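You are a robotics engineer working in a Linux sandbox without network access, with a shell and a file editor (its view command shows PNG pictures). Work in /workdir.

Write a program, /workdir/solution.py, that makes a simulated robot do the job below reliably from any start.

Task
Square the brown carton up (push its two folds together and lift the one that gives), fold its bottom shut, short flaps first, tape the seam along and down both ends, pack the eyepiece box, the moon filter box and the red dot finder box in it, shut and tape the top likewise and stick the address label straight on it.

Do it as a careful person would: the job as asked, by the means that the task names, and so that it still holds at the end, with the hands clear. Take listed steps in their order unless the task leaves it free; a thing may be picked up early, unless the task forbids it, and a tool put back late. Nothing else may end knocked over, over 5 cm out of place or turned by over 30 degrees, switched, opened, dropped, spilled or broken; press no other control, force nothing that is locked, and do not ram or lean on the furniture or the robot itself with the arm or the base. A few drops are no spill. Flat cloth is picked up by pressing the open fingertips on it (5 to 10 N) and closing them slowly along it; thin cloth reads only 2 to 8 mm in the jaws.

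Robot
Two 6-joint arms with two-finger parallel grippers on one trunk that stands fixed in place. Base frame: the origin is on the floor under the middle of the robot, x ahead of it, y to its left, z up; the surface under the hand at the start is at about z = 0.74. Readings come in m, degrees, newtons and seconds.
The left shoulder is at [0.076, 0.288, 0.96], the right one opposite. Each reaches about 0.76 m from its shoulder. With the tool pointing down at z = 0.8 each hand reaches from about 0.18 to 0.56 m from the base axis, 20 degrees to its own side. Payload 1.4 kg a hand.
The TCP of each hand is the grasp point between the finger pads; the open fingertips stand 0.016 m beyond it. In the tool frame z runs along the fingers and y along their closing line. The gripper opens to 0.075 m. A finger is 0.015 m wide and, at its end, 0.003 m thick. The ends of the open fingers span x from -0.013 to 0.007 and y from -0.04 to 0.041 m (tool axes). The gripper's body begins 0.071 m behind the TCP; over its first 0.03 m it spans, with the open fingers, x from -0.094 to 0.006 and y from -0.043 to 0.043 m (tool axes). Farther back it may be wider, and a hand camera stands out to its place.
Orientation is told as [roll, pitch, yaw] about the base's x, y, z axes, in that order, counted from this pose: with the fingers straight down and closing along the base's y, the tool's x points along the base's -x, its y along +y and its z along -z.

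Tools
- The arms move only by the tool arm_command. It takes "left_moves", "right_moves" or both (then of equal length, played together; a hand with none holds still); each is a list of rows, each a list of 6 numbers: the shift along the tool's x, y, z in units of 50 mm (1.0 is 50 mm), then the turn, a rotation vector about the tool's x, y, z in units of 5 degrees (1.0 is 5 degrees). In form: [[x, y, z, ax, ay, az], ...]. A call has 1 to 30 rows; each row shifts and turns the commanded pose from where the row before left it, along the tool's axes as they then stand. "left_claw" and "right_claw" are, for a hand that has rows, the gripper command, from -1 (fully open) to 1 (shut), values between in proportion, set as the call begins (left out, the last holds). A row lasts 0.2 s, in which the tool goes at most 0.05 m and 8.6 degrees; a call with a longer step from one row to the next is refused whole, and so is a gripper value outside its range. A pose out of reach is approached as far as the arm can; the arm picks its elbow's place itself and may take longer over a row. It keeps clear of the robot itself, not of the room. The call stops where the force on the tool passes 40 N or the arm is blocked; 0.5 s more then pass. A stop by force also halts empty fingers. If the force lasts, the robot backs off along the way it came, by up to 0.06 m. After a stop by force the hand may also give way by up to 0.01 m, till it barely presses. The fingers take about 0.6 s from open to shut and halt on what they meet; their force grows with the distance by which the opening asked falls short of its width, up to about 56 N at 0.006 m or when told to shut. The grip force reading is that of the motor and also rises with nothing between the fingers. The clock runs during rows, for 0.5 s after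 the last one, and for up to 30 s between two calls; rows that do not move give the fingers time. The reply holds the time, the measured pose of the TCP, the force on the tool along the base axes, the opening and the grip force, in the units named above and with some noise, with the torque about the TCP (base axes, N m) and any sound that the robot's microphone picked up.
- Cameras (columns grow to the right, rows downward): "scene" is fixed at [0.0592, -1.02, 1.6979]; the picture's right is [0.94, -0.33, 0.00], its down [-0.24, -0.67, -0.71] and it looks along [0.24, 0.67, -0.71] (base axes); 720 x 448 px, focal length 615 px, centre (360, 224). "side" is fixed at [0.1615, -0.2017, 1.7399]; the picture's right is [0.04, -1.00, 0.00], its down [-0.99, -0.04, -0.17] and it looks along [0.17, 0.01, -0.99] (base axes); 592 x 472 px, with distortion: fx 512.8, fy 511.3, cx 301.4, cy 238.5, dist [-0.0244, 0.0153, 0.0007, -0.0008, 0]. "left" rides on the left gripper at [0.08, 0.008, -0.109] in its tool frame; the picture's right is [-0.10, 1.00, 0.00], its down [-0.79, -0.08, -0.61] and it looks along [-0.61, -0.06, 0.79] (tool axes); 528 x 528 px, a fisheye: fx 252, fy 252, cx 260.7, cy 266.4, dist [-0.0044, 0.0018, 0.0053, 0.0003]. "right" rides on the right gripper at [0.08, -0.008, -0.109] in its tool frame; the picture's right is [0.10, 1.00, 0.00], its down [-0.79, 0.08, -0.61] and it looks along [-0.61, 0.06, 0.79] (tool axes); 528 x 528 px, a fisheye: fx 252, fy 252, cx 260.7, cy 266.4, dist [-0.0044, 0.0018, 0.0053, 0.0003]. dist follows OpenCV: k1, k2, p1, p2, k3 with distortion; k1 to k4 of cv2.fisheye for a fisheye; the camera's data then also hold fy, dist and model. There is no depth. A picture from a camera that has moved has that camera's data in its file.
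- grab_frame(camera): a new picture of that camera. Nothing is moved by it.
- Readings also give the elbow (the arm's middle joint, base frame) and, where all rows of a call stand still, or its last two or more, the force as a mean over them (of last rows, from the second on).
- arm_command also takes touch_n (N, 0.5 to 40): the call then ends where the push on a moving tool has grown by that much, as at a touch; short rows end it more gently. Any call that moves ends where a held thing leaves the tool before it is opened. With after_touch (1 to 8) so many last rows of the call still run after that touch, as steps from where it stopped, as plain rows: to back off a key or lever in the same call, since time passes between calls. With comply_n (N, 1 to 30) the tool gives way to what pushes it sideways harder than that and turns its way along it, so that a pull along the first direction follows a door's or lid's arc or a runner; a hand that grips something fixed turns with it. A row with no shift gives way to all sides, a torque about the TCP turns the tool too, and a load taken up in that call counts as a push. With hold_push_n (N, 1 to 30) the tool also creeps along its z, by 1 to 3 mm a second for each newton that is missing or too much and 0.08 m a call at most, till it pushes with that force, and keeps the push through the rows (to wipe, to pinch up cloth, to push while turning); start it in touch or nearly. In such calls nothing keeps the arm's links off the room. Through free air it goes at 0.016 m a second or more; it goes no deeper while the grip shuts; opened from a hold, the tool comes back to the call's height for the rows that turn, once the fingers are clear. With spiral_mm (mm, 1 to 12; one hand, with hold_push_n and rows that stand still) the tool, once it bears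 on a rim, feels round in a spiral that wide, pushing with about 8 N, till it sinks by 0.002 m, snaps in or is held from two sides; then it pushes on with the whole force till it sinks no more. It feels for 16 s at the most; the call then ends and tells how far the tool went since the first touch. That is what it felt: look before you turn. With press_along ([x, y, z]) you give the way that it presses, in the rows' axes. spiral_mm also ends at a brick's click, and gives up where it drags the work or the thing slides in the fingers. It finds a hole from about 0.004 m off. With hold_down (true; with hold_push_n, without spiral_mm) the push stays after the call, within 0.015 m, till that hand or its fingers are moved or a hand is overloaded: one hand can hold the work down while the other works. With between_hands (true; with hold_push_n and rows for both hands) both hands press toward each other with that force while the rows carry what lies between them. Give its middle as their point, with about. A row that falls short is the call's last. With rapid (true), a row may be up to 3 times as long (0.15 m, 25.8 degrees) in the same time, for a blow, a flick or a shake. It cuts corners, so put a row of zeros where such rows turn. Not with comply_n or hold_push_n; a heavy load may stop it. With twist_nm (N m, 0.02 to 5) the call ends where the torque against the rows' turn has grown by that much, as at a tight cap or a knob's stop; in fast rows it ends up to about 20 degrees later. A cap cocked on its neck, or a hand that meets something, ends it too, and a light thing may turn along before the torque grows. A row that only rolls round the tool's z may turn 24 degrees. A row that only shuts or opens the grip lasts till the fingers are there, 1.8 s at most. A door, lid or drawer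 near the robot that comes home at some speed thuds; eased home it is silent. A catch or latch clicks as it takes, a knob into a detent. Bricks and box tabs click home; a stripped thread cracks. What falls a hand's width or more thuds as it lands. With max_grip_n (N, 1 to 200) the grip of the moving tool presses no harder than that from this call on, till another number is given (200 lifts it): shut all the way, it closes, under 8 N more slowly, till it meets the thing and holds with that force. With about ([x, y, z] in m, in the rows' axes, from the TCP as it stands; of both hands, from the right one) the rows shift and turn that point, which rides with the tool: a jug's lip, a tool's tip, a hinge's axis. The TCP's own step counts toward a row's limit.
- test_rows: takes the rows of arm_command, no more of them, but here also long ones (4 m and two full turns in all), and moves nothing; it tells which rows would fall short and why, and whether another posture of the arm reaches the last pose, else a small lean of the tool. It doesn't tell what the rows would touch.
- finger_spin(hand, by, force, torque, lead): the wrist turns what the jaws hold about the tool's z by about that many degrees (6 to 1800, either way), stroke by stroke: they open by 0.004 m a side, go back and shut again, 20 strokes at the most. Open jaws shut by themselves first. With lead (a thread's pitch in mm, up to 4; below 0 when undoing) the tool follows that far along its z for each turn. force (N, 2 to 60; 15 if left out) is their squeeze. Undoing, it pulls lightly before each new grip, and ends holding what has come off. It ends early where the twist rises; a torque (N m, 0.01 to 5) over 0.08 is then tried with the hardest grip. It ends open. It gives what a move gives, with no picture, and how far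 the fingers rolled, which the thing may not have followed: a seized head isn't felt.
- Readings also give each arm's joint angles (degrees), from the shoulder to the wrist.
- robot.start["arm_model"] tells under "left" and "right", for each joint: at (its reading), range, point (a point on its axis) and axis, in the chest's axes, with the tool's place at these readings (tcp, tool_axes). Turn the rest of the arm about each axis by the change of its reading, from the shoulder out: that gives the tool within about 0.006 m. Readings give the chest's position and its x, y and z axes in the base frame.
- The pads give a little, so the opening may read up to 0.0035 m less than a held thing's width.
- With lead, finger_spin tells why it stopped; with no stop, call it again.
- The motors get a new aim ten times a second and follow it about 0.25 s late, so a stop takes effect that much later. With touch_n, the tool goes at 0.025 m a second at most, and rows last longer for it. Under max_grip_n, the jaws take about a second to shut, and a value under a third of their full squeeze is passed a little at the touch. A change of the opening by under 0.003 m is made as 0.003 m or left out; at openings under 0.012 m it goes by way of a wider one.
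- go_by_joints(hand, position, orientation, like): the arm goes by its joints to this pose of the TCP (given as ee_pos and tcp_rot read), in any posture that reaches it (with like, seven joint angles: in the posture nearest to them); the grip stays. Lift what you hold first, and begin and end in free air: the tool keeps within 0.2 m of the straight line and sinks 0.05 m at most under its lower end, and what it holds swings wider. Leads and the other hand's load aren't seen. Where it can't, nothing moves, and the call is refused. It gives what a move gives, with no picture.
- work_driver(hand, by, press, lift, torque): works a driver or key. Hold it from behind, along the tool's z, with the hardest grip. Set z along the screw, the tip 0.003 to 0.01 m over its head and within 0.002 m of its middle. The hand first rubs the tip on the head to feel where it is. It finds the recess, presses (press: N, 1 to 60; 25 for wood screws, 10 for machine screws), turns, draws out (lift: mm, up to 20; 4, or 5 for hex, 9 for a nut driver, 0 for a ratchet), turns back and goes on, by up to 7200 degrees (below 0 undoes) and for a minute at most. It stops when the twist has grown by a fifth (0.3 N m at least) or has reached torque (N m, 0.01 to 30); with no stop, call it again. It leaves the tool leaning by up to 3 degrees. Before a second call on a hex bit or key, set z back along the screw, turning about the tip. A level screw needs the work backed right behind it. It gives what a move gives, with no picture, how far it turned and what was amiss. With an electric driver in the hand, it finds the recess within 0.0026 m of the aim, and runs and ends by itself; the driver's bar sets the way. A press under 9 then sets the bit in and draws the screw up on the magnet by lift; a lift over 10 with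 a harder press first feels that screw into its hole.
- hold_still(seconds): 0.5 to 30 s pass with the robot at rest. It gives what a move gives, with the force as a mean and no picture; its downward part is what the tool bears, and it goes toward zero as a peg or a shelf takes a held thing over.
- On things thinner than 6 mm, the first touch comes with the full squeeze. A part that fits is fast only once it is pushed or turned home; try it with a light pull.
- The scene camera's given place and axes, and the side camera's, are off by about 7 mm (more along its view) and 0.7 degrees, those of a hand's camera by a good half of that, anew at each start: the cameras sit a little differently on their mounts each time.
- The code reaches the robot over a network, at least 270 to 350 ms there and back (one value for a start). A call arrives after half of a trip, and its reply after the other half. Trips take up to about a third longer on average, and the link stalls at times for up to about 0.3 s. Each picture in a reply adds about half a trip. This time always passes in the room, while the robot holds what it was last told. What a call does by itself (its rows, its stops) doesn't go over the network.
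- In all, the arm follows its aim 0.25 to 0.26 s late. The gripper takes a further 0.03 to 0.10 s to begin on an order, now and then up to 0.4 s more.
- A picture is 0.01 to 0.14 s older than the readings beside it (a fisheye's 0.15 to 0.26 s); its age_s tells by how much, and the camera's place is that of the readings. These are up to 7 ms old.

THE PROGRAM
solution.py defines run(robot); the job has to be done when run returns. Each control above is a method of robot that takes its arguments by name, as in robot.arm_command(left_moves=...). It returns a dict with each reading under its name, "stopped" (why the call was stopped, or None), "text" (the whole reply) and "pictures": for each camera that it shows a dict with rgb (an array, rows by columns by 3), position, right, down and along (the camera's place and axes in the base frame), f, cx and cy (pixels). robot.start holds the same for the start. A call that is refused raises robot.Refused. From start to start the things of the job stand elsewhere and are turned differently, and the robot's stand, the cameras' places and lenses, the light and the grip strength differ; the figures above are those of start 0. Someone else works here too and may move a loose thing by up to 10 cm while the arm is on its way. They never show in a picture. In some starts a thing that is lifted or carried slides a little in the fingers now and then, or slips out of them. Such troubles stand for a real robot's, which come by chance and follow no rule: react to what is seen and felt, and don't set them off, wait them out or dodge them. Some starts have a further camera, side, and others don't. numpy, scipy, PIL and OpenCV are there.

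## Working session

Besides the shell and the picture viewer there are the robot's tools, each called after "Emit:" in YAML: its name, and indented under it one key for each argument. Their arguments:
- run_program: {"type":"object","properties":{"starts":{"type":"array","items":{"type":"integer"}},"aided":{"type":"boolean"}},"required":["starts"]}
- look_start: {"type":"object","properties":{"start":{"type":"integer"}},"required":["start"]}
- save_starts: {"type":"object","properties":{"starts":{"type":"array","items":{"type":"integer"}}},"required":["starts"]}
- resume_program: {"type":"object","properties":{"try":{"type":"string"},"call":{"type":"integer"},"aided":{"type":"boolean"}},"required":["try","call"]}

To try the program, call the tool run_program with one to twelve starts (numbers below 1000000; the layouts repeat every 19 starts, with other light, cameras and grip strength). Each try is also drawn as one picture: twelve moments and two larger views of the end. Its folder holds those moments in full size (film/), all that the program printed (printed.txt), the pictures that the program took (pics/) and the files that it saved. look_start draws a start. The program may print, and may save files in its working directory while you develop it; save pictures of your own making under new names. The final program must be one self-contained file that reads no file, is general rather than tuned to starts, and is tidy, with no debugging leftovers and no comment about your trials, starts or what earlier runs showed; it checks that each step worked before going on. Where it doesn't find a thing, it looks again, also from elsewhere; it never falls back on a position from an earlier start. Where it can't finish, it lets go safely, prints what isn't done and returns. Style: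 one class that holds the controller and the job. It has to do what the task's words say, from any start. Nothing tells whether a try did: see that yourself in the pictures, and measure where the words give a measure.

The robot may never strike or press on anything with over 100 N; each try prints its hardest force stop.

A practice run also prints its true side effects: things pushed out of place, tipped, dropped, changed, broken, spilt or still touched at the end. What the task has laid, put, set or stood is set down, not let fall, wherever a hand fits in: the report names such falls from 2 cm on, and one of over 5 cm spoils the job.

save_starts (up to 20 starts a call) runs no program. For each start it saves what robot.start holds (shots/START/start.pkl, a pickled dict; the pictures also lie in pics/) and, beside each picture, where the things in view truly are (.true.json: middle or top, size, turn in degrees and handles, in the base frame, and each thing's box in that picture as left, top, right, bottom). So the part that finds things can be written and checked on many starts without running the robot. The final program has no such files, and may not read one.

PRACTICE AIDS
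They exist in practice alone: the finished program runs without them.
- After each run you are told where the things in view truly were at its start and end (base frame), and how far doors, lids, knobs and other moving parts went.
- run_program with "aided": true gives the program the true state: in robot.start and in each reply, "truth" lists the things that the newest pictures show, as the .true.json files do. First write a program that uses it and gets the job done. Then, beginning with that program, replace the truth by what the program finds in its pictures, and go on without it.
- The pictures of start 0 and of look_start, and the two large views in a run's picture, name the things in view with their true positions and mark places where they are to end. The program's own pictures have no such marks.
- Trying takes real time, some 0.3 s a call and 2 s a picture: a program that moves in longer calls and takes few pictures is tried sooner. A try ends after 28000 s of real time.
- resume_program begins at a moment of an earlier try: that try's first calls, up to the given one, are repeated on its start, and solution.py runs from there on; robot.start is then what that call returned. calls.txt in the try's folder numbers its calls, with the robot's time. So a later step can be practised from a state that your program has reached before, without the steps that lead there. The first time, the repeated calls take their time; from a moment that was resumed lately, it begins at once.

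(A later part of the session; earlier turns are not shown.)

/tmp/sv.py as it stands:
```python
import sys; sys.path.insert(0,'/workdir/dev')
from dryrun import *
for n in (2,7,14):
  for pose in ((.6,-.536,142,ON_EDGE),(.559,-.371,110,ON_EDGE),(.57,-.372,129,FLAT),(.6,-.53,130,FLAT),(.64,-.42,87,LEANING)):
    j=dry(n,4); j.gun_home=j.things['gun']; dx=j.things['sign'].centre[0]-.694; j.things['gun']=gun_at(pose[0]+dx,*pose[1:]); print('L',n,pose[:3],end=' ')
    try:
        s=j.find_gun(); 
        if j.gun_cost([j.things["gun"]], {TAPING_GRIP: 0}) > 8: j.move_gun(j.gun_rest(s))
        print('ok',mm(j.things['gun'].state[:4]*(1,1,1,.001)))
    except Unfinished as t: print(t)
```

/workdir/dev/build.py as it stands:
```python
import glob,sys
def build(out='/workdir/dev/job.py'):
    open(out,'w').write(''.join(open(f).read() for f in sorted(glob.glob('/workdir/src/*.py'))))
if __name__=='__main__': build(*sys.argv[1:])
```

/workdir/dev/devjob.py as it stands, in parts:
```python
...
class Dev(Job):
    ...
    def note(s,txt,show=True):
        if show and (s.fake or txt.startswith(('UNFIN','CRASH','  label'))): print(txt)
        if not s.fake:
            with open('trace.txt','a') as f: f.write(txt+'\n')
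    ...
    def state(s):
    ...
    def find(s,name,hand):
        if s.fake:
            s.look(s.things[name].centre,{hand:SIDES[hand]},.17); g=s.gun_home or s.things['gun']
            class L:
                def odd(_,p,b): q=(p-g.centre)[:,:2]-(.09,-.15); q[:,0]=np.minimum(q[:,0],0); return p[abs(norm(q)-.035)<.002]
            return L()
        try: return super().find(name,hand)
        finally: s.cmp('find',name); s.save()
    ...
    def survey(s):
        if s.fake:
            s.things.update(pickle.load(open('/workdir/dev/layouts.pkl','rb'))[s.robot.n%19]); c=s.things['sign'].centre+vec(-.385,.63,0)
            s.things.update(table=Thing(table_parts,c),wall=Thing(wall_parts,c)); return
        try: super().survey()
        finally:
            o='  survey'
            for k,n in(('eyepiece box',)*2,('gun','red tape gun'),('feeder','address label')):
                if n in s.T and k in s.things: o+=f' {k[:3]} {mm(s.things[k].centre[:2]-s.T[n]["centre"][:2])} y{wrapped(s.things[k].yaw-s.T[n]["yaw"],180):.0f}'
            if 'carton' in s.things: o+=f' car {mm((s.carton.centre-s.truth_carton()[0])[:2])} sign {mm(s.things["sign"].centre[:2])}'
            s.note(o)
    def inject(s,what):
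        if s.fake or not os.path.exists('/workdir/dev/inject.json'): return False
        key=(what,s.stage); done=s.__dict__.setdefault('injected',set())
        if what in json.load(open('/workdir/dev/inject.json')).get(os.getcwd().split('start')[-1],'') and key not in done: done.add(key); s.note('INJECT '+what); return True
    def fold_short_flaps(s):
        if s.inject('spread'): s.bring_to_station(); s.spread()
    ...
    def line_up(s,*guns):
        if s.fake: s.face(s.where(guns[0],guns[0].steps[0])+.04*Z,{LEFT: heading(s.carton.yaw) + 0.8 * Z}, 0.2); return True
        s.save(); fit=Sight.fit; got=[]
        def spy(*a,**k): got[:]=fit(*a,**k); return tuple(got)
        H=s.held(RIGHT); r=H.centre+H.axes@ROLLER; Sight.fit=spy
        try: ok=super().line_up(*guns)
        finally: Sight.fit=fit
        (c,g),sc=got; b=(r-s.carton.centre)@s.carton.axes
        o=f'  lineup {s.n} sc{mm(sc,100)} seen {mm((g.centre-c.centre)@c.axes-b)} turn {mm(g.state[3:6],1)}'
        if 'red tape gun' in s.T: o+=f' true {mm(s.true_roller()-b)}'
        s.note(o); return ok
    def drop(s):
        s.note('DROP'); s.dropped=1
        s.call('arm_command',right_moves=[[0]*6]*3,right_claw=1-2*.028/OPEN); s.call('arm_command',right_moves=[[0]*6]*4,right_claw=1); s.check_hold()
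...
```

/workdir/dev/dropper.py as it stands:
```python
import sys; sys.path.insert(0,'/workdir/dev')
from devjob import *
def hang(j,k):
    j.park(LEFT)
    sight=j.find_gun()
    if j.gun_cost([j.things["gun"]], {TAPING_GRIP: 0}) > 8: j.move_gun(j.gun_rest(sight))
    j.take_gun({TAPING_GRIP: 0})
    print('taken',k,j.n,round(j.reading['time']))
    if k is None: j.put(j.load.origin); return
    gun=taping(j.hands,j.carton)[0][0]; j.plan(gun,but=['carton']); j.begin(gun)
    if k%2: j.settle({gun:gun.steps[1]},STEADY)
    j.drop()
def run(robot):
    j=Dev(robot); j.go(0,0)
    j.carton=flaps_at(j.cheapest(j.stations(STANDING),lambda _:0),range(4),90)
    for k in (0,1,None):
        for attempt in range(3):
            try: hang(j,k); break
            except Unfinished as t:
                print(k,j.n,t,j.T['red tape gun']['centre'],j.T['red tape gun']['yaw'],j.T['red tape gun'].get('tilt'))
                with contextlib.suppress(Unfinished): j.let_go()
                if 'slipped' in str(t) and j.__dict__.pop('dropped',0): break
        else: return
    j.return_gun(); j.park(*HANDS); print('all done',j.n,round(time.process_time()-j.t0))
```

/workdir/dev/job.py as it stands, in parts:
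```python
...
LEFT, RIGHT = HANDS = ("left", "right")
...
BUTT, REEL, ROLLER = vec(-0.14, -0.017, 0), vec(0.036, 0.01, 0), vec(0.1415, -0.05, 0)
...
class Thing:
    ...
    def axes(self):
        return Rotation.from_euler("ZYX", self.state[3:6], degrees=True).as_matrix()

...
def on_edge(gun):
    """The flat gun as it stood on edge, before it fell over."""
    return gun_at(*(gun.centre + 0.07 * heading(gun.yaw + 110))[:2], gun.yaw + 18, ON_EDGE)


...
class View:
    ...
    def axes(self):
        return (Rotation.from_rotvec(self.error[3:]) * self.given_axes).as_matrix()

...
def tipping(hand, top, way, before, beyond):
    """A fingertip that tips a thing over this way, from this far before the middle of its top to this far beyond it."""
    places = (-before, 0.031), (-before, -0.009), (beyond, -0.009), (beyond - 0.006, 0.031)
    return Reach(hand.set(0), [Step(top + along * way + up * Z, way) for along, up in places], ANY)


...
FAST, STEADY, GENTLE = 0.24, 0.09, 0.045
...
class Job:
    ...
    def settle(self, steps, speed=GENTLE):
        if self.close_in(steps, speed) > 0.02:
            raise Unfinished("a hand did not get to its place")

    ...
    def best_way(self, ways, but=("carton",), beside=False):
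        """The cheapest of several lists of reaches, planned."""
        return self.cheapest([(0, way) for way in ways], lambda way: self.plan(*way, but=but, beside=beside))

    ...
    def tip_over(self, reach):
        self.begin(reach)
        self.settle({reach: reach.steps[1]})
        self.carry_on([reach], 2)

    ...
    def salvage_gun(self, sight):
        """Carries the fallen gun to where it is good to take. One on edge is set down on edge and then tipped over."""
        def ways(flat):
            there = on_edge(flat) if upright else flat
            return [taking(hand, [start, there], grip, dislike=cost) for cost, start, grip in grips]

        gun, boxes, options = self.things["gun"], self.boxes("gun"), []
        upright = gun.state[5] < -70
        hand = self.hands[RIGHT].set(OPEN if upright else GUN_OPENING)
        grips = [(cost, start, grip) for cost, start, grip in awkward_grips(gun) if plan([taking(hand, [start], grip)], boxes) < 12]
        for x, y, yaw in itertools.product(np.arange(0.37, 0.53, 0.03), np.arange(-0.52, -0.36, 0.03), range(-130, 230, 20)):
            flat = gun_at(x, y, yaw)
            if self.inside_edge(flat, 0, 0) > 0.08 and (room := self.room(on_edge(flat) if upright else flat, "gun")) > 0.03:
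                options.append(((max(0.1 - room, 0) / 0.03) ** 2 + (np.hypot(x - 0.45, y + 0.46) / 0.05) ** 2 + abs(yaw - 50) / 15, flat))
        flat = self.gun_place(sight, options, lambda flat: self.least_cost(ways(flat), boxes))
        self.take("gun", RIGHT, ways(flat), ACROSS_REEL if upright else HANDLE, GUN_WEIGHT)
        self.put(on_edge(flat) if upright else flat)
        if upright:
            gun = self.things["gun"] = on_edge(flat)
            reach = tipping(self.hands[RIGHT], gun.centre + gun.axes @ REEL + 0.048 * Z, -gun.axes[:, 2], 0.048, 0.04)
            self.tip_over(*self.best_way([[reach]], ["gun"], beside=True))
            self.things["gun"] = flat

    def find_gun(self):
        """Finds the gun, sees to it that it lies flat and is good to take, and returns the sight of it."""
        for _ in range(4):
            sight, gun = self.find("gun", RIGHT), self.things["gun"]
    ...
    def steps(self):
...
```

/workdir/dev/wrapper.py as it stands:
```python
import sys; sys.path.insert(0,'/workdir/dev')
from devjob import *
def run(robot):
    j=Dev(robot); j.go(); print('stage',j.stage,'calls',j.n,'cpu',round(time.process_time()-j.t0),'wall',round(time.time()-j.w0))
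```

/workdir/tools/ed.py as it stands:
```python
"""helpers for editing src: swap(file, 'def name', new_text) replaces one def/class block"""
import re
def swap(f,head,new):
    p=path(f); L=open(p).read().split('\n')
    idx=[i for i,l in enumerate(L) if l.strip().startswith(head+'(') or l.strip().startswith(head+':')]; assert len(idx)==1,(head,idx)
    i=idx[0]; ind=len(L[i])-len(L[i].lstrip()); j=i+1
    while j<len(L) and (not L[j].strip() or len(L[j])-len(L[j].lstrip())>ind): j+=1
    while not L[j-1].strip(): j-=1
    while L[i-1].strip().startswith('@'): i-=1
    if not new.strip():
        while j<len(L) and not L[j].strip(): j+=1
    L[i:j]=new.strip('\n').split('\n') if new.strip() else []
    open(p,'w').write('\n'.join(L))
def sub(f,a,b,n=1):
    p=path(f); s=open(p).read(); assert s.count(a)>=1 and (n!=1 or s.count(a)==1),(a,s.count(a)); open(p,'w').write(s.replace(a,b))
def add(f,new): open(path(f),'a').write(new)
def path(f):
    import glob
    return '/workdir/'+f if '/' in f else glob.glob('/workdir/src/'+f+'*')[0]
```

```bash
cd /workdir && python - <<'E'
import sys; sys.path.insert(0,'tools')
from ed import *
sub('g','''        if upright:
            gun = self.things["gun"] = on_edge(flat)
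            reach = tipping(self.hands[RIGHT], gun.centre + gun.axes @ REEL + 0.048 * Z, -gun.axes[:, 2], 0.048, 0.04)
            self.tip_over(*self.best_way([[reach]], ["gun"], beside=True))
            self.things["gun"] = flat
''','''        if upright:
            self.things["gun"] = on_edge(flat)
            self.find("gun", RIGHT)
            gun = self.things["gun"]
            reach = tipping(self.hands[RIGHT], gun.centre + gun.axes @ REEL + 0.048 * Z, -gun.axes[:, 2], 0.048, 0.04)
            if gun.state[5] < -70:
                self.tip_over(*self.best_way([[reach]], ["gun"], beside=True))
            self.things["gun"] = flat
''')
sub('dev/devjob.py','''        s.note(o); return ok
''','''        s.note(o)
        if len(guns)==2 and s.inject('drop'):
            if s.stage<10: s.settle({guns[0]:guns[0].steps[1]},STEADY)
            s.drop()
        return ok
''')
E
python dev/build.py; python /tmp/sv.py 2>&1 | sed -E 's/UNFIN//' | tr '\n' ' ' | sed 's/L /\n/g; s/  */ /g' | grep "^2"; echo '{"222":"drop","230":"drop","232":"drop"}' > dev/inject.json; cp dev/wrapper.py solution.py
```

```text
2 (0.6, -0.536, 142) salvage 202 496,-536,789 142,-21,-90 203 take r7.7/t90a-60c30 to 229 460,-490,769 50,0,0 cpu 2 ok 460,-490,769,50 
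2 (0.559, -0.371, 110) salvage 205 455,-371,789 110,-21,-90 to 231 460,-490,769 50,0,0 cpu 1 ok 460,-490,769,50 
2 (0.57, -0.372, 129) salvage 208 466,-372,769 129,0,0 no free way was found for the hands 
2 (0.6, -0.53, 130) salvage 211 496,-530,769 130,0,0 to 230 430,-490,769 50,0,0 cpu 1 ok 430,-490,769,50 
2 (0.64, -0.42, 87) salvage 214 536,-420,793 87,-21,-52 to 233 460,-490,769 50,0,0 cpu 1 ok 460,-490,769,50 
```

Emit:
run_program:
  starts: [221,222,223,224,225,226,227,228,229,230,231,232]
  aided: true

```text
start 221: the program ran to its end; ended at 1293 s after 678 calls; force stops 0; side effects: none; picture: runs/088_start221/film.png
truly, at the start (base frame, m): brown carton middle [0.366, -0.108, 0.742], turned -74.0 degrees; eyepiece box middle [0.433, 0.285, 0.771], turned -84.0 degrees; brown carton inside top [0.323, -0.12, 0.818], turned -74.0 degrees; moon filter box middle [0.441, 0.215, 0.761], turned -84.0 degrees; red dot finder box middle [0.449, 0.145, 0.769], turned -84.0 degrees; address label middle [0.587, 0.248, 0.815], turned -96.0 degrees; brown carton left bottom flap middle [0.276, -0.101, 0.748], turned to 0.0 degrees (shut 90.0, open 0.0); brown carton front bottom flap middle [0.28, -0.131, 0.742], turned to 0.0 degrees (shut 90.0, open 0.0); brown carton left wall middle [0.358, -0.079, 0.748], turned to 2.0 degrees (shut 90.0, open 0.0); brown carton left top flap middle [0.44, -0.056, 0.748], turned to 0.0 degrees (shut 90.0, open 0.0); brown carton back bottom flap middle [0.321, -0.276, 0.751], turned to 0.0 degrees (shut 90.0, open 0.0); brown carton back wall middle [0.406, -0.252, 0.751], turned to 178.0 degrees (shut 90.0, open 0.0); brown carton front top flap middle [0.451, -0.084, 0.742], turned to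 0.0 degrees (shut 90.0, open 0.0); brown carton back top flap middle [0.492, -0.228, 0.751], turned to 0.0 degrees (shut 90.0, open 0.0); red tape gun middle [0.454, -0.402, 0.769], turned -1.0 degrees; goods board middle [0.441, 0.215, 0.744], turned -84.0 degrees
truly, at the end (base frame, m): brown carton middle [0.461, -0.07, 0.792], turned -52.0 degrees; eyepiece box middle [0.417, -0.093, 0.765], turned 128.0 degrees; brown carton inside top [0.4, -0.117, 0.748], turned -52.0 degrees; moon filter box middle [0.467, -0.125, 0.76], turned 128.0 degrees; red dot finder box middle [0.412, -0.103, 0.807], turned 127.0 degrees; address label middle [0.384, -0.128, 0.846], turned -143.0 degrees; red tape gun middle [0.458, -0.406, 0.769], turned -2.0 degrees; goods board middle [0.441, 0.215, 0.744], turned -84.0 degrees; brown carton right top flap middle [0.442, -0.172, 0.839], turned to 90.0 degrees (shut 90.0, open 0.0); brown carton back top flap middle [0.37, -0.141, 0.843], turned to 90.2 degrees (shut 90.0, open 0.0); brown carton back wall middle [0.34, -0.165, 0.792], turned to 90.4 degrees (shut 90.0, open 0.0); brown carton right wall middle [0.465, -0.202, 0.792], turned to 89.6 degrees (shut 90.0, open 0.0); brown carton front top flap middle [0.43, -0.094, 0.843], turned to 90.3 degrees (shut 90.0, open 0.0); brown carton left top flap middle [0.358, -0.063, 0.839], turned to 90.7 degrees (shut 90.0, open 0.0); brown carton left wall middle [0.335, -0.033, 0.792], turned to 89.6 degrees (shut 90.0, open 0.0); label feeder middle [0.613, 0.245, 0.777], turned -96.0 degrees
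truly, parts that move: brown carton left bottom flap turns from 90 (shut) to 0 (open) degrees: 0 at the start, 0 to 149.5 on the way, 89.7 at the end; brown carton front bottom flap turns from 90 (shut) to 0 (open) degrees: 0 at the start, -2.7 to 90.3 on the way, 90 at the end; brown carton left wall turns from 90 (shut) to 0 (open) degrees: 2 at the start, 2 to 135 on the way, 89.6 at the end; brown carton left top flap turns from 90 (shut) to 0 (open) degrees: 0 at the start, 0 to 150.3 on the way, 90.7 at the end; brown carton back bottom flap turns from 90 (shut) to 0 (open) degrees: 0 at the start, -8.9 to 90.3 on the way, 90 at the end; brown carton back wall turns from 90 (shut) to 0 (open) degrees: 178 at the start, 45 to 178 on the way, 90.4 at the end; brown carton front top flap turns from 90 (shut) to 0 (open) degrees: 0 at the start, -5.6 to 90.4 on the way, 90.3 at the end; brown carton back top flap turns from 90 (shut) to 0 (open) degrees: 0 at the start, -2.3 to 90.4 on the way, 90.2 at the end
Trying to fold the long bottom flaps: a flap is not folded far enough.
   at 187
Trying to fold the long bottom flaps: a flap is not folded far enough.
   at 208
Trying to fold the long bottom flaps: a flap is not folded far enough.
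   at 230
  label sc0.90 skew -0.3 at 3,19,53 true skew -1.0 z845,847
stage 17 calls 678 cpu 187 wall 1808

start 222: the program ran to its end; ended at 862 s after 353 calls; force stops 0; side effects: none; picture: runs/088_start222/film.png
truly, at the start (base frame, m): eyepiece box middle [0.452, 0.251, 0.771], turned -148.0 degrees; brown carton inside top [0.395, -0.17, 0.818], turned -90.0 degrees; moon filter box middle [0.393, 0.213, 0.761], turned -148.0 degrees; red dot finder box middle [0.334, 0.175, 0.769], turned -148.0 degrees; address label middle [0.564, 0.11, 0.815], turned -90.0 degrees; brown carton left bottom flap middle [0.355, -0.14, 0.748], turned to 0.0 degrees (shut 90.0, open 0.0); brown carton front bottom flap middle [0.351, -0.17, 0.742], turned to 0.0 degrees (shut 90.0, open 0.0); brown carton left wall middle [0.44, -0.14, 0.748], turned to 2.0 degrees (shut 90.0, open 0.0); brown carton back bottom flap middle [0.351, -0.32, 0.751], turned to 0.0 degrees (shut 90.0, open 0.0); goods board middle [0.393, 0.213, 0.744], turned -148.0 degrees; brown carton right bottom flap middle [0.355, -0.35, 0.744], turned to -0.0 degrees (shut 90.0, open 0.0); brown carton back wall middle [0.44, -0.32, 0.751], turned to 178.0 degrees (shut 90.0, open 0.0); brown carton left top flap middle [0.525, -0.14, 0.748], turned to 0.0 degrees (shut 90.0, open 0.0); brown carton front top flap middle [0.529, -0.17, 0.742], turned to 0.0 degrees (shut 90.0, open 0.0); brown carton right wall middle [0.44, -0.35, 0.744], turned to 2.0 degrees (shut 90.0, open 0.0); brown carton back top flap middle [0.529, -0.32, 0.751], turned to 0.0 degrees (shut 90.0, open 0.0)
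truly, at the end (base frame, m): brown carton middle [0.347, -0.138, 0.866], turned -50.0 degrees; eyepiece box middle [0.452, 0.251, 0.771], turned -148.0 degrees; brown carton inside top [0.406, -0.089, 0.911], turned -50.0 degrees; moon filter box middle [0.393, 0.213, 0.761], turned -148.0 degrees; red dot finder box middle [0.334, 0.175, 0.769], turned -148.0 degrees; address label middle [0.564, 0.11, 0.815], turned -90.0 degrees; red tape gun middle [0.59, -0.397, 0.767], turned 127.0 degrees; yellow lead middle [0.613, -0.648, 0.743]; yellow plug middle [0.727, -0.616, 0.747], turned -90.0 degrees; yellow plug middle [0.727, -0.68, 0.747], turned -90.0 degrees; carton leaflet middle [0.74, -0.19, 0.873], turned -90.0 degrees; red plug middle [0.726, -0.741, 0.747], turned -90.0 degrees; brown carton right wall middle [0.475, -0.172, 0.866], turned to 89.1 degrees (shut 90.0, open 0.0); red lead middle [0.613, -0.773, 0.743]; brown carton right top flap middle [0.474, -0.171, 0.782], turned to 1.0 degrees (shut 90.0, open 0.0); brown carton left bottom flap middle [0.362, -0.037, 0.912], turned to 91.1 degrees (shut 90.0, open 0.0)
truly, parts that move: brown carton left bottom flap turns from 90 (shut) to 0 (open) degrees: 0 at the start, 0 to 151.3 on the way, 91.1 at the end; brown carton front bottom flap turns from 90 (shut) to 0 (open) degrees: 0 at the start, -0.9 to 86.8 on the way, 48.1 at the end; brown carton left wall turns from 90 (shut) to 0 (open) degrees: 2 at the start, 2 to 135 on the way, 89.1 at the end; brown carton back bottom flap turns from 90 (shut) to 0 (open) degrees: 0 at the start, -10.4 to 90.3 on the way, 46.3 at the end; brown carton right bottom flap turns from 90 (shut) to 0 (open) degrees: -0 at the start, -0 to 149.8 on the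 way, 90.2 at the end; brown carton back wall turns from 90 (shut) to 0 (open) degrees: 178 at the start, 45 to 178 on the way, 90.9 at the end; brown carton left top flap turns from 90 (shut) to 0 (open) degrees: 0 at the start, 0 to 0 on the way, 0 at the end; brown carton front top flap turns from 90 (shut) to 0 (open) degrees: 0 at the start, -0.7 to 1.3 on the way, 0.3 at the end
Trying to tape the bottom: the gun slipped out of the fingers.
   at 228
Trying to tape the bottom: the gun was lost from sight.
   at 249
Trying to tape the bottom: the gun was lost from sight.
   at 268
UNFIN salvage 283 685,-545,769 -56,0,0
Trying to tape the bottom: the gun is no longer where it was.
   at 290
UNFIN salvage 305 684,-545,769 -56,0,0
Trying to tape the bottom: the gun is no longer where it was.
   at 310
UNFIN salvage 325 685,-545,769 -56,0,0
Trying to tape the bottom: the gun is no longer where it was.
   at 332
UNFIN salvage 347 685,-546,769 -56,0,0
Trying to tape the bottom: the gun is no longer where it was.
   at 352
UNFINISHED 5 tape the bottom
stage 4 calls 353 cpu 347 wall 1631

start 223: the program ran to its end; ended at 1145 s after 624 calls; force stops 0; side effects: none; picture: runs/088_start223/film.png
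truly, at the start (base frame, m): brown carton middle [0.34, -0.12, 0.742], turned -90.0 degrees; eyepiece box middle [0.376, 0.163, 0.771], turned 178.0 degrees; brown carton inside top [0.295, -0.12, 0.818], turned -90.0 degrees; moon filter box middle [0.306, 0.165, 0.761], turned 178.0 degrees; red dot finder box middle [0.236, 0.167, 0.769], turned 178.0 degrees; address label middle [0.464, 0.16, 0.815], turned -90.0 degrees; goods board middle [0.306, 0.165, 0.744], turned 178.0 degrees; brown carton left wall middle [0.34, -0.09, 0.748], turned to 2.0 degrees (shut 90.0, open 0.0); brown carton left bottom flap middle [0.255, -0.09, 0.748], turned to 0.0 degrees (shut 90.0, open 0.0); brown carton front bottom flap middle [0.251, -0.12, 0.742], turned to 0.0 degrees (shut 90.0, open 0.0); brown carton left top flap middle [0.425, -0.09, 0.748], turned to 0.0 degrees (shut 90.0, open 0.0); brown carton front top flap middle [0.429, -0.12, 0.742], turned to 0.0 degrees (shut 90.0, open 0.0); label feeder middle [0.49, 0.16, 0.777], turned -90.0 degrees; brown carton back wall middle [0.34, -0.27, 0.751], turned to 178.0 degrees (shut 90.0, open 0.0); brown carton back bottom flap middle [0.251, -0.27, 0.751], turned to 0.0 degrees (shut 90.0, open 0.0); brown carton back top flap middle [0.429, -0.27, 0.751], turned to 0.0 degrees (shut 90.0, open 0.0)
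truly, at the end (base frame, m): brown carton middle [0.416, -0.07, 0.792], turned -63.0 degrees; eyepiece box middle [0.366, -0.088, 0.767], turned -58.0 degrees; brown carton inside top [0.348, -0.105, 0.748], turned -63.0 degrees; moon filter box middle [0.407, -0.129, 0.76], turned 119.0 degrees; red dot finder box middle [0.357, -0.104, 0.809], turned 119.0 degrees; address label middle [0.36, -0.096, 0.845], turned -154.0 degrees; red tape gun middle [0.361, -0.442, 0.769], turned 0.0 degrees; goods board middle [0.306, 0.165, 0.744], turned 178.0 degrees; brown carton right top flap middle [0.38, -0.169, 0.839], turned to 90.0 degrees (shut 90.0, open 0.0); brown carton right wall middle [0.398, -0.202, 0.792], turned to 88.1 degrees (shut 90.0, open 0.0); label feeder middle [0.49, 0.16, 0.777], turned -90.0 degrees; brown carton back top flap middle [0.316, -0.127, 0.843], turned to 90.1 degrees (shut 90.0, open 0.0); brown carton back wall middle [0.282, -0.145, 0.792], turned to 91.9 degrees (shut 90.0, open 0.0); brown carton left top flap middle [0.318, -0.046, 0.838], turned to 91.7 degrees (shut 90.0, open 0.0); brown carton left wall middle [0.299, -0.013, 0.792], turned to 88.1 degrees (shut 90.0, open 0.0); brown carton front top flap middle [0.382, -0.087, 0.843], turned to 90.3 degrees (shut 90.0, open 0.0)
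truly, parts that move: brown carton left wall turns from 90 (shut) to 0 (open) degrees: 2 at the start, 2 to 135 on the way, 88.1 at the end; brown carton left bottom flap turns from 90 (shut) to 0 (open) degrees: 0 at the start, -1.1 to 150.4 on the way, 89.7 at the end; brown carton front bottom flap turns from 90 (shut) to 0 (open) degrees: 0 at the start, 0 to 90.4 on the way, 90 at the end; brown carton left top flap turns from 90 (shut) to 0 (open) degrees: 0 at the start, 0 to 152.3 on the way, 91.7 at the end; brown carton front top flap turns from 90 (shut) to 0 (open) degrees: 0 at the start, -2.7 to 90.3 on the way, 90.3 at the end; brown carton back wall turns from 90 (shut) to 0 (open) degrees: 178 at the start, 45 to 178 on the way, 91.9 at the end; brown carton back bottom flap turns from 90 (shut) to 0 (open) degrees: 0 at the start, -8.9 to 90.3 on the way, 90 at the end; brown carton back top flap turns from 90 (shut) to 0 (open) degrees: 0 at the start, -1.2 to 90.4 on the way, 90.1 at the end
  label sc0.92 skew -1.2 at 4,-16,53 true skew -1.0 z845,846
stage 17 calls 624 cpu 242 wall 1701

start 224: the program ran to its end; ended at 1177 s after 620 calls; force stops 1, the hardest at 40 N; side effects: none; picture: runs/088_start224/film.png
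truly, at the start (base frame, m): brown carton middle [0.296, -0.172, 0.742], turned -90.0 degrees; eyepiece box middle [0.279, -0.009, 0.771], turned 77.0 degrees; brown carton inside top [0.251, -0.171, 0.818], turned -90.0 degrees; moon filter box middle [0.295, 0.059, 0.761], turned 77.0 degrees; red dot finder box middle [0.31, 0.127, 0.769], turned 77.0 degrees; address label middle [0.464, 0.139, 0.815], turned -77.0 degrees; goods board middle [0.295, 0.059, 0.744], turned 77.0 degrees; label feeder middle [0.49, 0.145, 0.777], turned -77.0 degrees; brown carton back wall middle [0.295, -0.321, 0.751], turned to 178.0 degrees (shut 90.0, open 0.0); brown carton left wall middle [0.296, -0.141, 0.748], turned to 2.0 degrees (shut 90.0, open 0.0); brown carton back top flap middle [0.384, -0.322, 0.751], turned to 0.0 degrees (shut 90.0, open 0.0); brown carton front top flap middle [0.385, -0.172, 0.742], turned to 0.0 degrees (shut 90.0, open 0.0); brown carton left top flap middle [0.381, -0.142, 0.748], turned to 0.0 degrees (shut 90.0, open 0.0); brown carton right wall middle [0.295, -0.352, 0.744], turned to 2.0 degrees (shut 90.0, open 0.0); brown carton back bottom flap middle [0.207, -0.321, 0.751], turned to 0.0 degrees (shut 90.0, open 0.0); brown carton right top flap middle [0.38, -0.352, 0.744], turned to -0.0 degrees (shut 90.0, open 0.0)
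truly, at the end (base frame, m): brown carton middle [0.441, -0.1, 0.792], turned -48.0 degrees; eyepiece box middle [0.399, -0.129, 0.765], turned -46.0 degrees; brown carton inside top [0.384, -0.151, 0.748], turned -48.0 degrees; moon filter box middle [0.457, -0.16, 0.76], turned -47.0 degrees; red dot finder box middle [0.396, -0.143, 0.807], turned -47.0 degrees; address label middle [0.362, -0.165, 0.845], turned -139.0 degrees; brown carton back top flap middle [0.359, -0.182, 0.843], turned to 90.2 degrees (shut 90.0, open 0.0); brown carton right top flap middle [0.431, -0.206, 0.839], turned to 89.9 degrees (shut 90.0, open 0.0); red tape gun middle [0.366, -0.503, 0.769], turned 6.0 degrees; brown carton back wall middle [0.331, -0.207, 0.792], turned to 92.6 degrees (shut 90.0, open 0.0); brown carton right wall middle [0.457, -0.234, 0.792], turned to 87.4 degrees (shut 90.0, open 0.0); label feeder middle [0.49, 0.144, 0.777], turned -77.0 degrees; brown carton front top flap middle [0.413, -0.126, 0.843], turned to 90.3 degrees (shut 90.0, open 0.0); goods board middle [0.295, 0.059, 0.744], turned 77.0 degrees; brown carton left top flap middle [0.342, -0.101, 0.836], turned to 94.5 degrees (shut 90.0, open 0.0); brown carton back bottom flap middle [0.359, -0.182, 0.742], turned to 90.0 degrees (shut 90.0, open 0.0)
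truly, parts that move: brown carton back wall turns from 90 (shut) to 0 (open) degrees: 178 at the start, 45 to 178 on the way, 92.6 at the end; brown carton left wall turns from 90 (shut) to 0 (open) degrees: 2 at the start, 2 to 135 on the way, 87.4 at the end; brown carton back top flap turns from 90 (shut) to 0 (open) degrees: 0 at the start, -0.1 to 90.4 on the way, 90.2 at the end; brown carton front top flap turns from 90 (shut) to 0 (open) degrees: 0 at the start, -2.4 to 90.3 on the way, 90.3 at the end; brown carton left top flap turns from 90 (shut) to 0 (open) degrees: 0 at the start, 0 to 156.4 on the way, 94.5 at the end; brown carton right wall turns from 90 (shut) to 0 (open) degrees: 2 at the start, 2 to 135 on the way, 87.4 at the end; brown carton back bottom flap turns from 90 (shut) to 0 (open) degrees: 0 at the start, -9.8 to 90.5 on the way, 90 at the end; brown carton right top flap turns from 90 (shut) to 0 (open) degrees: -0 at the start, -0 to 146.5 on the way, 89.9 at the end
  label sc0.78 skew 0.3 at 7,26,53 true skew -1.0 z845,846
stage 17 calls 620 cpu 165 wall 1650

start 225: the program ran to its end; ended at 1152 s after 638 calls; force stops 0; side effects: none; picture: runs/088_start225/film.png
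truly, at the start (base frame, m): brown carton middle [0.425, -0.11, 0.742], turned -84.0 degrees; eyepiece box middle [0.425, 0.363, 0.771], turned -100.0 degrees; brown carton inside top [0.38, -0.114, 0.818], turned -84.0 degrees; moon filter box middle [0.413, 0.295, 0.761], turned -100.0 degrees; red dot finder box middle [0.4, 0.226, 0.769], turned -100.0 degrees; address label middle [0.566, 0.2, 0.815], turned -81.0 degrees; brown carton left bottom flap middle [0.337, -0.089, 0.748], turned to 0.0 degrees (shut 90.0, open 0.0); brown carton front bottom flap middle [0.336, -0.119, 0.742], turned to 0.0 degrees (shut 90.0, open 0.0); brown carton left wall middle [0.422, -0.08, 0.748], turned to 2.0 degrees (shut 90.0, open 0.0); goods board middle [0.413, 0.295, 0.744], turned -100.0 degrees; brown carton back bottom flap middle [0.353, -0.268, 0.751], turned to 0.0 degrees (shut 90.0, open 0.0); brown carton left top flap middle [0.506, -0.071, 0.748], turned to 0.0 degrees (shut 90.0, open 0.0); brown carton right bottom flap middle [0.36, -0.298, 0.744], turned to -0.0 degrees (shut 90.0, open 0.0); brown carton front top flap middle [0.513, -0.1, 0.742], turned to 0.0 degrees (shut 90.0, open 0.0); brown carton back wall middle [0.441, -0.259, 0.751], turned to 178.0 degrees (shut 90.0, open 0.0); label feeder middle [0.592, 0.204, 0.777], turned -81.0 degrees
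truly, at the end (base frame, m): brown carton middle [0.439, -0.016, 0.792], turned -54.0 degrees; eyepiece box middle [0.392, -0.041, 0.765], turned 129.0 degrees; brown carton inside top [0.377, -0.061, 0.748], turned -54.0 degrees; moon filter box middle [0.44, -0.077, 0.76], turned 125.0 degrees; red dot finder box middle [0.391, -0.05, 0.807], turned 127.0 degrees; address label middle [0.352, -0.071, 0.845], turned -145.0 degrees; goods board middle [0.413, 0.295, 0.744], turned -100.0 degrees; red tape gun middle [0.459, -0.426, 0.769], turned -8.0 degrees; brown carton left top flap middle [0.339, -0.007, 0.839], turned to 90.9 degrees (shut 90.0, open 0.0); brown carton left wall middle [0.316, 0.023, 0.792], turned to 87.4 degrees (shut 90.0, open 0.0); brown carton right top flap middle [0.418, -0.12, 0.839], turned to 90.0 degrees (shut 90.0, open 0.0); brown carton front top flap middle [0.408, -0.038, 0.843], turned to 90.3 degrees (shut 90.0, open 0.0); brown carton right wall middle [0.442, -0.15, 0.792], turned to 87.4 degrees (shut 90.0, open 0.0); brown carton back top flap middle [0.349, -0.089, 0.843], turned to 90.3 degrees (shut 90.0, open 0.0); label feeder middle [0.592, 0.204, 0.777], turned -81.0 degrees; brown carton back wall middle [0.319, -0.111, 0.792], turned to 92.6 degrees (shut 90.0, open 0.0)
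truly, parts that move: brown carton left bottom flap turns from 90 (shut) to 0 (open) degrees: 0 at the start, 0 to 149.5 on the way, 89.7 at the end; brown carton front bottom flap turns from 90 (shut) to 0 (open) degrees: 0 at the start, -4.1 to 90.3 on the way, 90 at the end; brown carton left wall turns from 90 (shut) to 0 (open) degrees: 2 at the start, 2 to 135 on the way, 87.4 at the end; brown carton back bottom flap turns from 90 (shut) to 0 (open) degrees: 0 at the start, -6.6 to 90.3 on the way, 90 at the end; brown carton left top flap turns from 90 (shut) to 0 (open) degrees: 0 at the start, 0 to 150.7 on the way, 90.9 at the end; brown carton right bottom flap turns from 90 (shut) to 0 (open) degrees: -0 at the start, -0 to 145.4 on the way, 89.7 at the end; brown carton front top flap turns from 90 (shut) to 0 (open) degrees: 0 at the start, -3.4 to 90.3 on the way, 90.3 at the end; brown carton back wall turns from 90 (shut) to 0 (open) degrees: 178 at the start, 45 to 178 on the way, 92.6 at the end
Trying to fold the long bottom flaps: a flap is not folded far enough.
   at 162
Trying to fold the long bottom flaps: a flap is not folded far enough.
   at 183
Trying to pack the moon filter box: the moon filter box does not show in the carton.
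   at 381
  label sc0.92 skew -1.2 at 9,25,53 true skew -1.0 z844,845
stage 17 calls 638 cpu 134 wall 1599

start 226: the program ran to its end; ended at 1321 s after 699 calls; force stops 0; side effects: none; picture: runs/088_start226/film.png
truly, at the start (base frame, m): brown carton middle [0.39, -0.17, 0.742], turned -90.0 degrees; eyepiece box middle [0.393, 0.14, 0.771], turned -153.0 degrees; brown carton inside top [0.345, -0.17, 0.818], turned -90.0 degrees; moon filter box middle [0.331, 0.108, 0.761], turned -153.0 degrees; red dot finder box middle [0.269, 0.076, 0.769], turned -153.0 degrees; address label middle [0.514, 0.11, 0.815], turned -90.0 degrees; brown carton back wall middle [0.39, -0.32, 0.751], turned to 178.0 degrees (shut 90.0, open 0.0); brown carton back bottom flap middle [0.301, -0.32, 0.751], turned to 0.0 degrees (shut 90.0, open 0.0); brown carton left wall middle [0.39, -0.14, 0.748], turned to 2.0 degrees (shut 90.0, open 0.0); brown carton front bottom flap middle [0.301, -0.17, 0.742], turned to 0.0 degrees (shut 90.0, open 0.0); goods board middle [0.331, 0.108, 0.744], turned -153.0 degrees; brown carton left bottom flap middle [0.305, -0.14, 0.748], turned to 0.0 degrees (shut 90.0, open 0.0); brown carton right wall middle [0.39, -0.35, 0.744], turned to 2.0 degrees (shut 90.0, open 0.0); brown carton right bottom flap middle [0.305, -0.35, 0.744], turned to -0.0 degrees (shut 90.0, open 0.0); brown carton back top flap middle [0.479, -0.32, 0.751], turned to 0.0 degrees (shut 90.0, open 0.0); brown carton front top flap middle [0.479, -0.17, 0.742], turned to 0.0 degrees (shut 90.0, open 0.0)
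truly, at the end (base frame, m): brown carton middle [0.404, -0.094, 0.792], turned -63.0 degrees; eyepiece box middle [0.359, -0.111, 0.765], turned 118.0 degrees; brown carton inside top [0.335, -0.129, 0.748], turned -63.0 degrees; moon filter box middle [0.399, -0.158, 0.76], turned 117.0 degrees; red dot finder box middle [0.349, -0.123, 0.807], turned 118.0 degrees; address label middle [0.353, -0.114, 0.846], turned -154.0 degrees; brown carton right top flap middle [0.366, -0.194, 0.839], turned to 89.7 degrees (shut 90.0, open 0.0); red tape gun middle [0.41, -0.493, 0.769], turned -1.0 degrees; brown carton right wall middle [0.385, -0.227, 0.792], turned to 87.4 degrees (shut 90.0, open 0.0); brown carton back top flap middle [0.304, -0.152, 0.843], turned to 90.0 degrees (shut 90.0, open 0.0); goods board middle [0.331, 0.108, 0.744], turned -153.0 degrees; brown carton back wall middle [0.27, -0.169, 0.792], turned to 92.6 degrees (shut 90.0, open 0.0); brown carton front top flap middle [0.37, -0.111, 0.843], turned to 90.0 degrees (shut 90.0, open 0.0); label feeder middle [0.54, 0.11, 0.777], turned -90.0 degrees; brown carton back bottom flap middle [0.304, -0.152, 0.742], turned to 90.0 degrees (shut 90.0, open 0.0); brown carton left top flap middle [0.308, -0.069, 0.838], turned to 91.1 degrees (shut 90.0, open 0.0)
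truly, parts that move: brown carton back wall turns from 90 (shut) to 0 (open) degrees: 178 at the start, 45 to 178 on the way, 92.6 at the end; brown carton back bottom flap turns from 90 (shut) to 0 (open) degrees: 0 at the start, -9.2 to 90.3 on the way, 90 at the end; brown carton left wall turns from 90 (shut) to 0 (open) degrees: 2 at the start, 2 to 135 on the way, 87.4 at the end; brown carton front bottom flap turns from 90 (shut) to 0 (open) degrees: 0 at the start, -1.6 to 90.4 on the way, 90 at the end; brown carton left bottom flap turns from 90 (shut) to 0 (open) degrees: 0 at the start, 0 to 151.2 on the way, 89.7 at the end; brown carton right wall turns from 90 (shut) to 0 (open) degrees: 2 at the start, 2 to 135 on the way, 87.4 at the end; brown carton right bottom flap turns from 90 (shut) to 0 (open) degrees: -0 at the start, -0 to 145.6 on the way, 89.7 at the end; brown carton back top flap turns from 90 (shut) to 0 (open) degrees: 0 at the start, -8.2 to 90.4 on the way, 90 at the end
Trying to lay it down: the carton does not lie yet.
   at 274
Trying to lay it down: the carton does not lie yet.
   at 291
Trying to pack the eyepiece box: the fingers missed the eyepiece box.
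   at 362
Trying to fold the short top flaps: a flap is not folded far enough.
   at 483
  label sc0.91 skew -0.6 at 10,-23,53 true skew -1.0 z845,846
stage 17 calls 699 cpu 257 wall 1889

start 227: the program ran to its end; ended at 1143 s after 617 calls; force stops 0; side effects: none; picture: runs/088_start227/film.png
truly, at the start (base frame, m): brown carton middle [0.328, -0.14, 0.742], turned -64.0 degrees; eyepiece box middle [0.272, 0.162, 0.771], turned 39.0 degrees; brown carton inside top [0.289, -0.159, 0.818], turned -64.0 degrees; moon filter box middle [0.326, 0.206, 0.761], turned 39.0 degrees; red dot finder box middle [0.381, 0.25, 0.769], turned 39.0 degrees; address label middle [0.493, 0.209, 0.815], turned -94.0 degrees; goods board middle [0.326, 0.206, 0.744], turned 39.0 degrees; brown carton left wall middle [0.315, -0.113, 0.748], turned to 2.0 degrees (shut 90.0, open 0.0); brown carton left bottom flap middle [0.239, -0.15, 0.748], turned to 0.0 degrees (shut 90.0, open 0.0); label feeder middle [0.519, 0.207, 0.777], turned -94.0 degrees; brown carton left top flap middle [0.391, -0.075, 0.748], turned to 0.0 degrees (shut 90.0, open 0.0); brown carton front bottom flap middle [0.249, -0.179, 0.742], turned to 0.0 degrees (shut 90.0, open 0.0); brown carton front top flap middle [0.408, -0.1, 0.742], turned to 0.0 degrees (shut 90.0, open 0.0); brown carton back wall middle [0.395, -0.274, 0.751], turned to 178.0 degrees (shut 90.0, open 0.0); brown carton back bottom flap middle [0.316, -0.313, 0.751], turned to 0.0 degrees (shut 90.0, open 0.0); brown carton back top flap middle [0.475, -0.234, 0.751], turned to 0.0 degrees (shut 90.0, open 0.0)
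truly, at the end (base frame, m): brown carton middle [0.442, -0.101, 0.792], turned -56.0 degrees; eyepiece box middle [0.4, -0.125, 0.767], turned -57.0 degrees; brown carton inside top [0.379, -0.145, 0.748], turned -56.0 degrees; moon filter box middle [0.448, -0.163, 0.76], turned -55.0 degrees; red dot finder box middle [0.399, -0.139, 0.808], turned -54.0 degrees; address label middle [0.403, -0.126, 0.845], turned -147.0 degrees; goods board middle [0.326, 0.206, 0.744], turned 39.0 degrees; red tape gun middle [0.387, -0.48, 0.769], turned 1.0 degrees; brown carton right top flap middle [0.418, -0.205, 0.839], turned to 89.8 degrees (shut 90.0, open 0.0); brown carton back top flap middle [0.351, -0.172, 0.843], turned to 90.0 degrees (shut 90.0, open 0.0); brown carton right wall middle [0.441, -0.236, 0.792], turned to 87.4 degrees (shut 90.0, open 0.0); brown carton back wall middle [0.319, -0.193, 0.792], turned to 92.6 degrees (shut 90.0, open 0.0); label feeder middle [0.519, 0.207, 0.777], turned -94.0 degrees; brown carton front top flap middle [0.411, -0.123, 0.843], turned to 90.1 degrees (shut 90.0, open 0.0); brown carton left top flap middle [0.343, -0.09, 0.839], turned to 90.4 degrees (shut 90.0, open 0.0); brown carton back bottom flap middle [0.351, -0.172, 0.742], turned to 90.0 degrees (shut 90.0, open 0.0)
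truly, parts that move: brown carton left wall turns from 90 (shut) to 0 (open) degrees: 2 at the start, 2 to 135 on the way, 87.4 at the end; brown carton left bottom flap turns from 90 (shut) to 0 (open) degrees: 0 at the start, -0.4 to 150.3 on the way, 89.7 at the end; brown carton left top flap turns from 90 (shut) to 0 (open) degrees: 0 at the start, 0 to 150.2 on the way, 90.4 at the end; brown carton front bottom flap turns from 90 (shut) to 0 (open) degrees: 0 at the start, -3.2 to 90.4 on the way, 90 at the end; brown carton front top flap turns from 90 (shut) to 0 (open) degrees: 0 at the start, -3.2 to 90.1 on the way, 90.1 at the end; brown carton back wall turns from 90 (shut) to 0 (open) degrees: 178 at the start, 45 to 178 on the way, 92.6 at the end; brown carton back bottom flap turns from 90 (shut) to 0 (open) degrees: 0 at the start, -6 to 90.3 on the way, 90 at the end; brown carton back top flap turns from 90 (shut) to 0 (open) degrees: 0 at the start, -0.4 to 90.4 on the way, 90 at the end
Trying to fold the long top flaps: a flap is not folded far enough.
   at 457
  label sc0.75 skew -0.7 at 6,-31,53 true skew -1.0 z845,845
stage 17 calls 617 cpu 149 wall 1669

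start 228: the program ran to its end; ended at 1280 s after 725 calls; force stops 0; side effects: moon filter box was let fall 2 cm into its place; picture: runs/088_start228/film.png
truly, at the start (base frame, m): brown carton middle [0.328, -0.199, 0.742], turned -67.0 degrees; eyepiece box middle [0.395, 0.116, 0.771], turned -128.0 degrees; brown carton inside top [0.287, -0.217, 0.818], turned -67.0 degrees; moon filter box middle [0.352, 0.061, 0.761], turned -128.0 degrees; red dot finder box middle [0.309, 0.006, 0.769], turned -128.0 degrees; address label middle [0.515, 0.108, 0.815], turned -92.0 degrees; brown carton back wall middle [0.388, -0.337, 0.751], turned to 178.0 degrees (shut 90.0, open 0.0); brown carton back bottom flap middle [0.306, -0.372, 0.751], turned to 0.0 degrees (shut 90.0, open 0.0); brown carton right bottom flap middle [0.322, -0.398, 0.744], turned to -0.0 degrees (shut 90.0, open 0.0); goods board middle [0.352, 0.061, 0.744], turned -128.0 degrees; brown carton back top flap middle [0.469, -0.302, 0.751], turned to 0.0 degrees (shut 90.0, open 0.0); brown carton front bottom flap middle [0.246, -0.235, 0.742], turned to 0.0 degrees (shut 90.0, open 0.0); brown carton left wall middle [0.316, -0.172, 0.748], turned to 2.0 degrees (shut 90.0, open 0.0); red tape gun middle [0.399, -0.501, 0.769], turned -3.0 degrees; brown carton left bottom flap middle [0.238, -0.206, 0.748], turned to 0.0 degrees (shut 90.0, open 0.0); brown carton front top flap middle [0.409, -0.164, 0.742], turned to 0.0 degrees (shut 90.0, open 0.0)
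truly, at the end (base frame, m): brown carton middle [0.483, -0.116, 0.792], turned -54.0 degrees; brown carton inside top [0.421, -0.161, 0.748], turned -54.0 degrees; red dot finder box middle [0.435, -0.15, 0.807], turned 128.0 degrees; address label middle [0.403, -0.172, 0.845], turned -144.0 degrees; brown carton back top flap middle [0.393, -0.189, 0.843], turned to 90.2 degrees (shut 90.0, open 0.0); brown carton right top flap middle [0.462, -0.22, 0.839], turned to 90.0 degrees (shut 90.0, open 0.0); red tape gun middle [0.395, -0.504, 0.769], turned -3.0 degrees; brown carton back wall middle [0.362, -0.211, 0.792], turned to 92.1 degrees (shut 90.0, open 0.0); brown carton right wall middle [0.486, -0.25, 0.792], turned to 87.9 degrees (shut 90.0, open 0.0); brown carton front top flap middle [0.452, -0.139, 0.843], turned to 90.3 degrees (shut 90.0, open 0.0); goods board middle [0.352, 0.061, 0.744], turned -128.0 degrees; brown carton left top flap middle [0.383, -0.107, 0.838], turned to 91.2 degrees (shut 90.0, open 0.0); label feeder middle [0.541, 0.107, 0.777], turned -92.0 degrees; brown carton back bottom flap middle [0.393, -0.189, 0.742], turned to 90.0 degrees (shut 90.0, open 0.0); brown carton left wall middle [0.359, -0.078, 0.792], turned to 87.9 degrees (shut 90.0, open 0.0); brown carton front bottom flap middle [0.452, -0.139, 0.742], turned to 90.0 degrees (shut 90.0, open 0.0)
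truly, parts that move: brown carton back wall turns from 90 (shut) to 0 (open) degrees: 178 at the start, 45 to 178 on the way, 92.1 at the end; brown carton back bottom flap turns from 90 (shut) to 0 (open) degrees: 0 at the start, -6.3 to 90.3 on the way, 90 at the end; brown carton right bottom flap turns from 90 (shut) to 0 (open) degrees: -0 at the start, -0 to 146.2 on the way, 89.7 at the end; brown carton back top flap turns from 90 (shut) to 0 (open) degrees: 0 at the start, -0.8 to 90.4 on the way, 90.2 at the end; brown carton front bottom flap turns from 90 (shut) to 0 (open) degrees: 0 at the start, -6.9 to 90.4 on the way, 90 at the end; brown carton left wall turns from 90 (shut) to 0 (open) degrees: 2 at the start, 2 to 135 on the way, 87.9 at the end; brown carton left bottom flap turns from 90 (shut) to 0 (open) degrees: 0 at the start, 0 to 150.7 on the way, 89.7 at the end; brown carton front top flap turns from 90 (shut) to 0 (open) degrees: 0 at the start, -1.9 to 90.3 on the way, 90.3 at the end
Trying to fold the short bottom flaps: a flap is not folded far enough.
   at 126
Trying to fold the long top flaps: a flap is not folded far enough.
   at 542
  label sc0.92 skew 0.2 at 4,21,53 true skew 0.0 z845,846
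stage 17 calls 725 cpu 183 wall 1902

start 229: the program ran to its end; ended at 1306 s after 664 calls; force stops 0; side effects: none; picture: runs/088_start229/film.png
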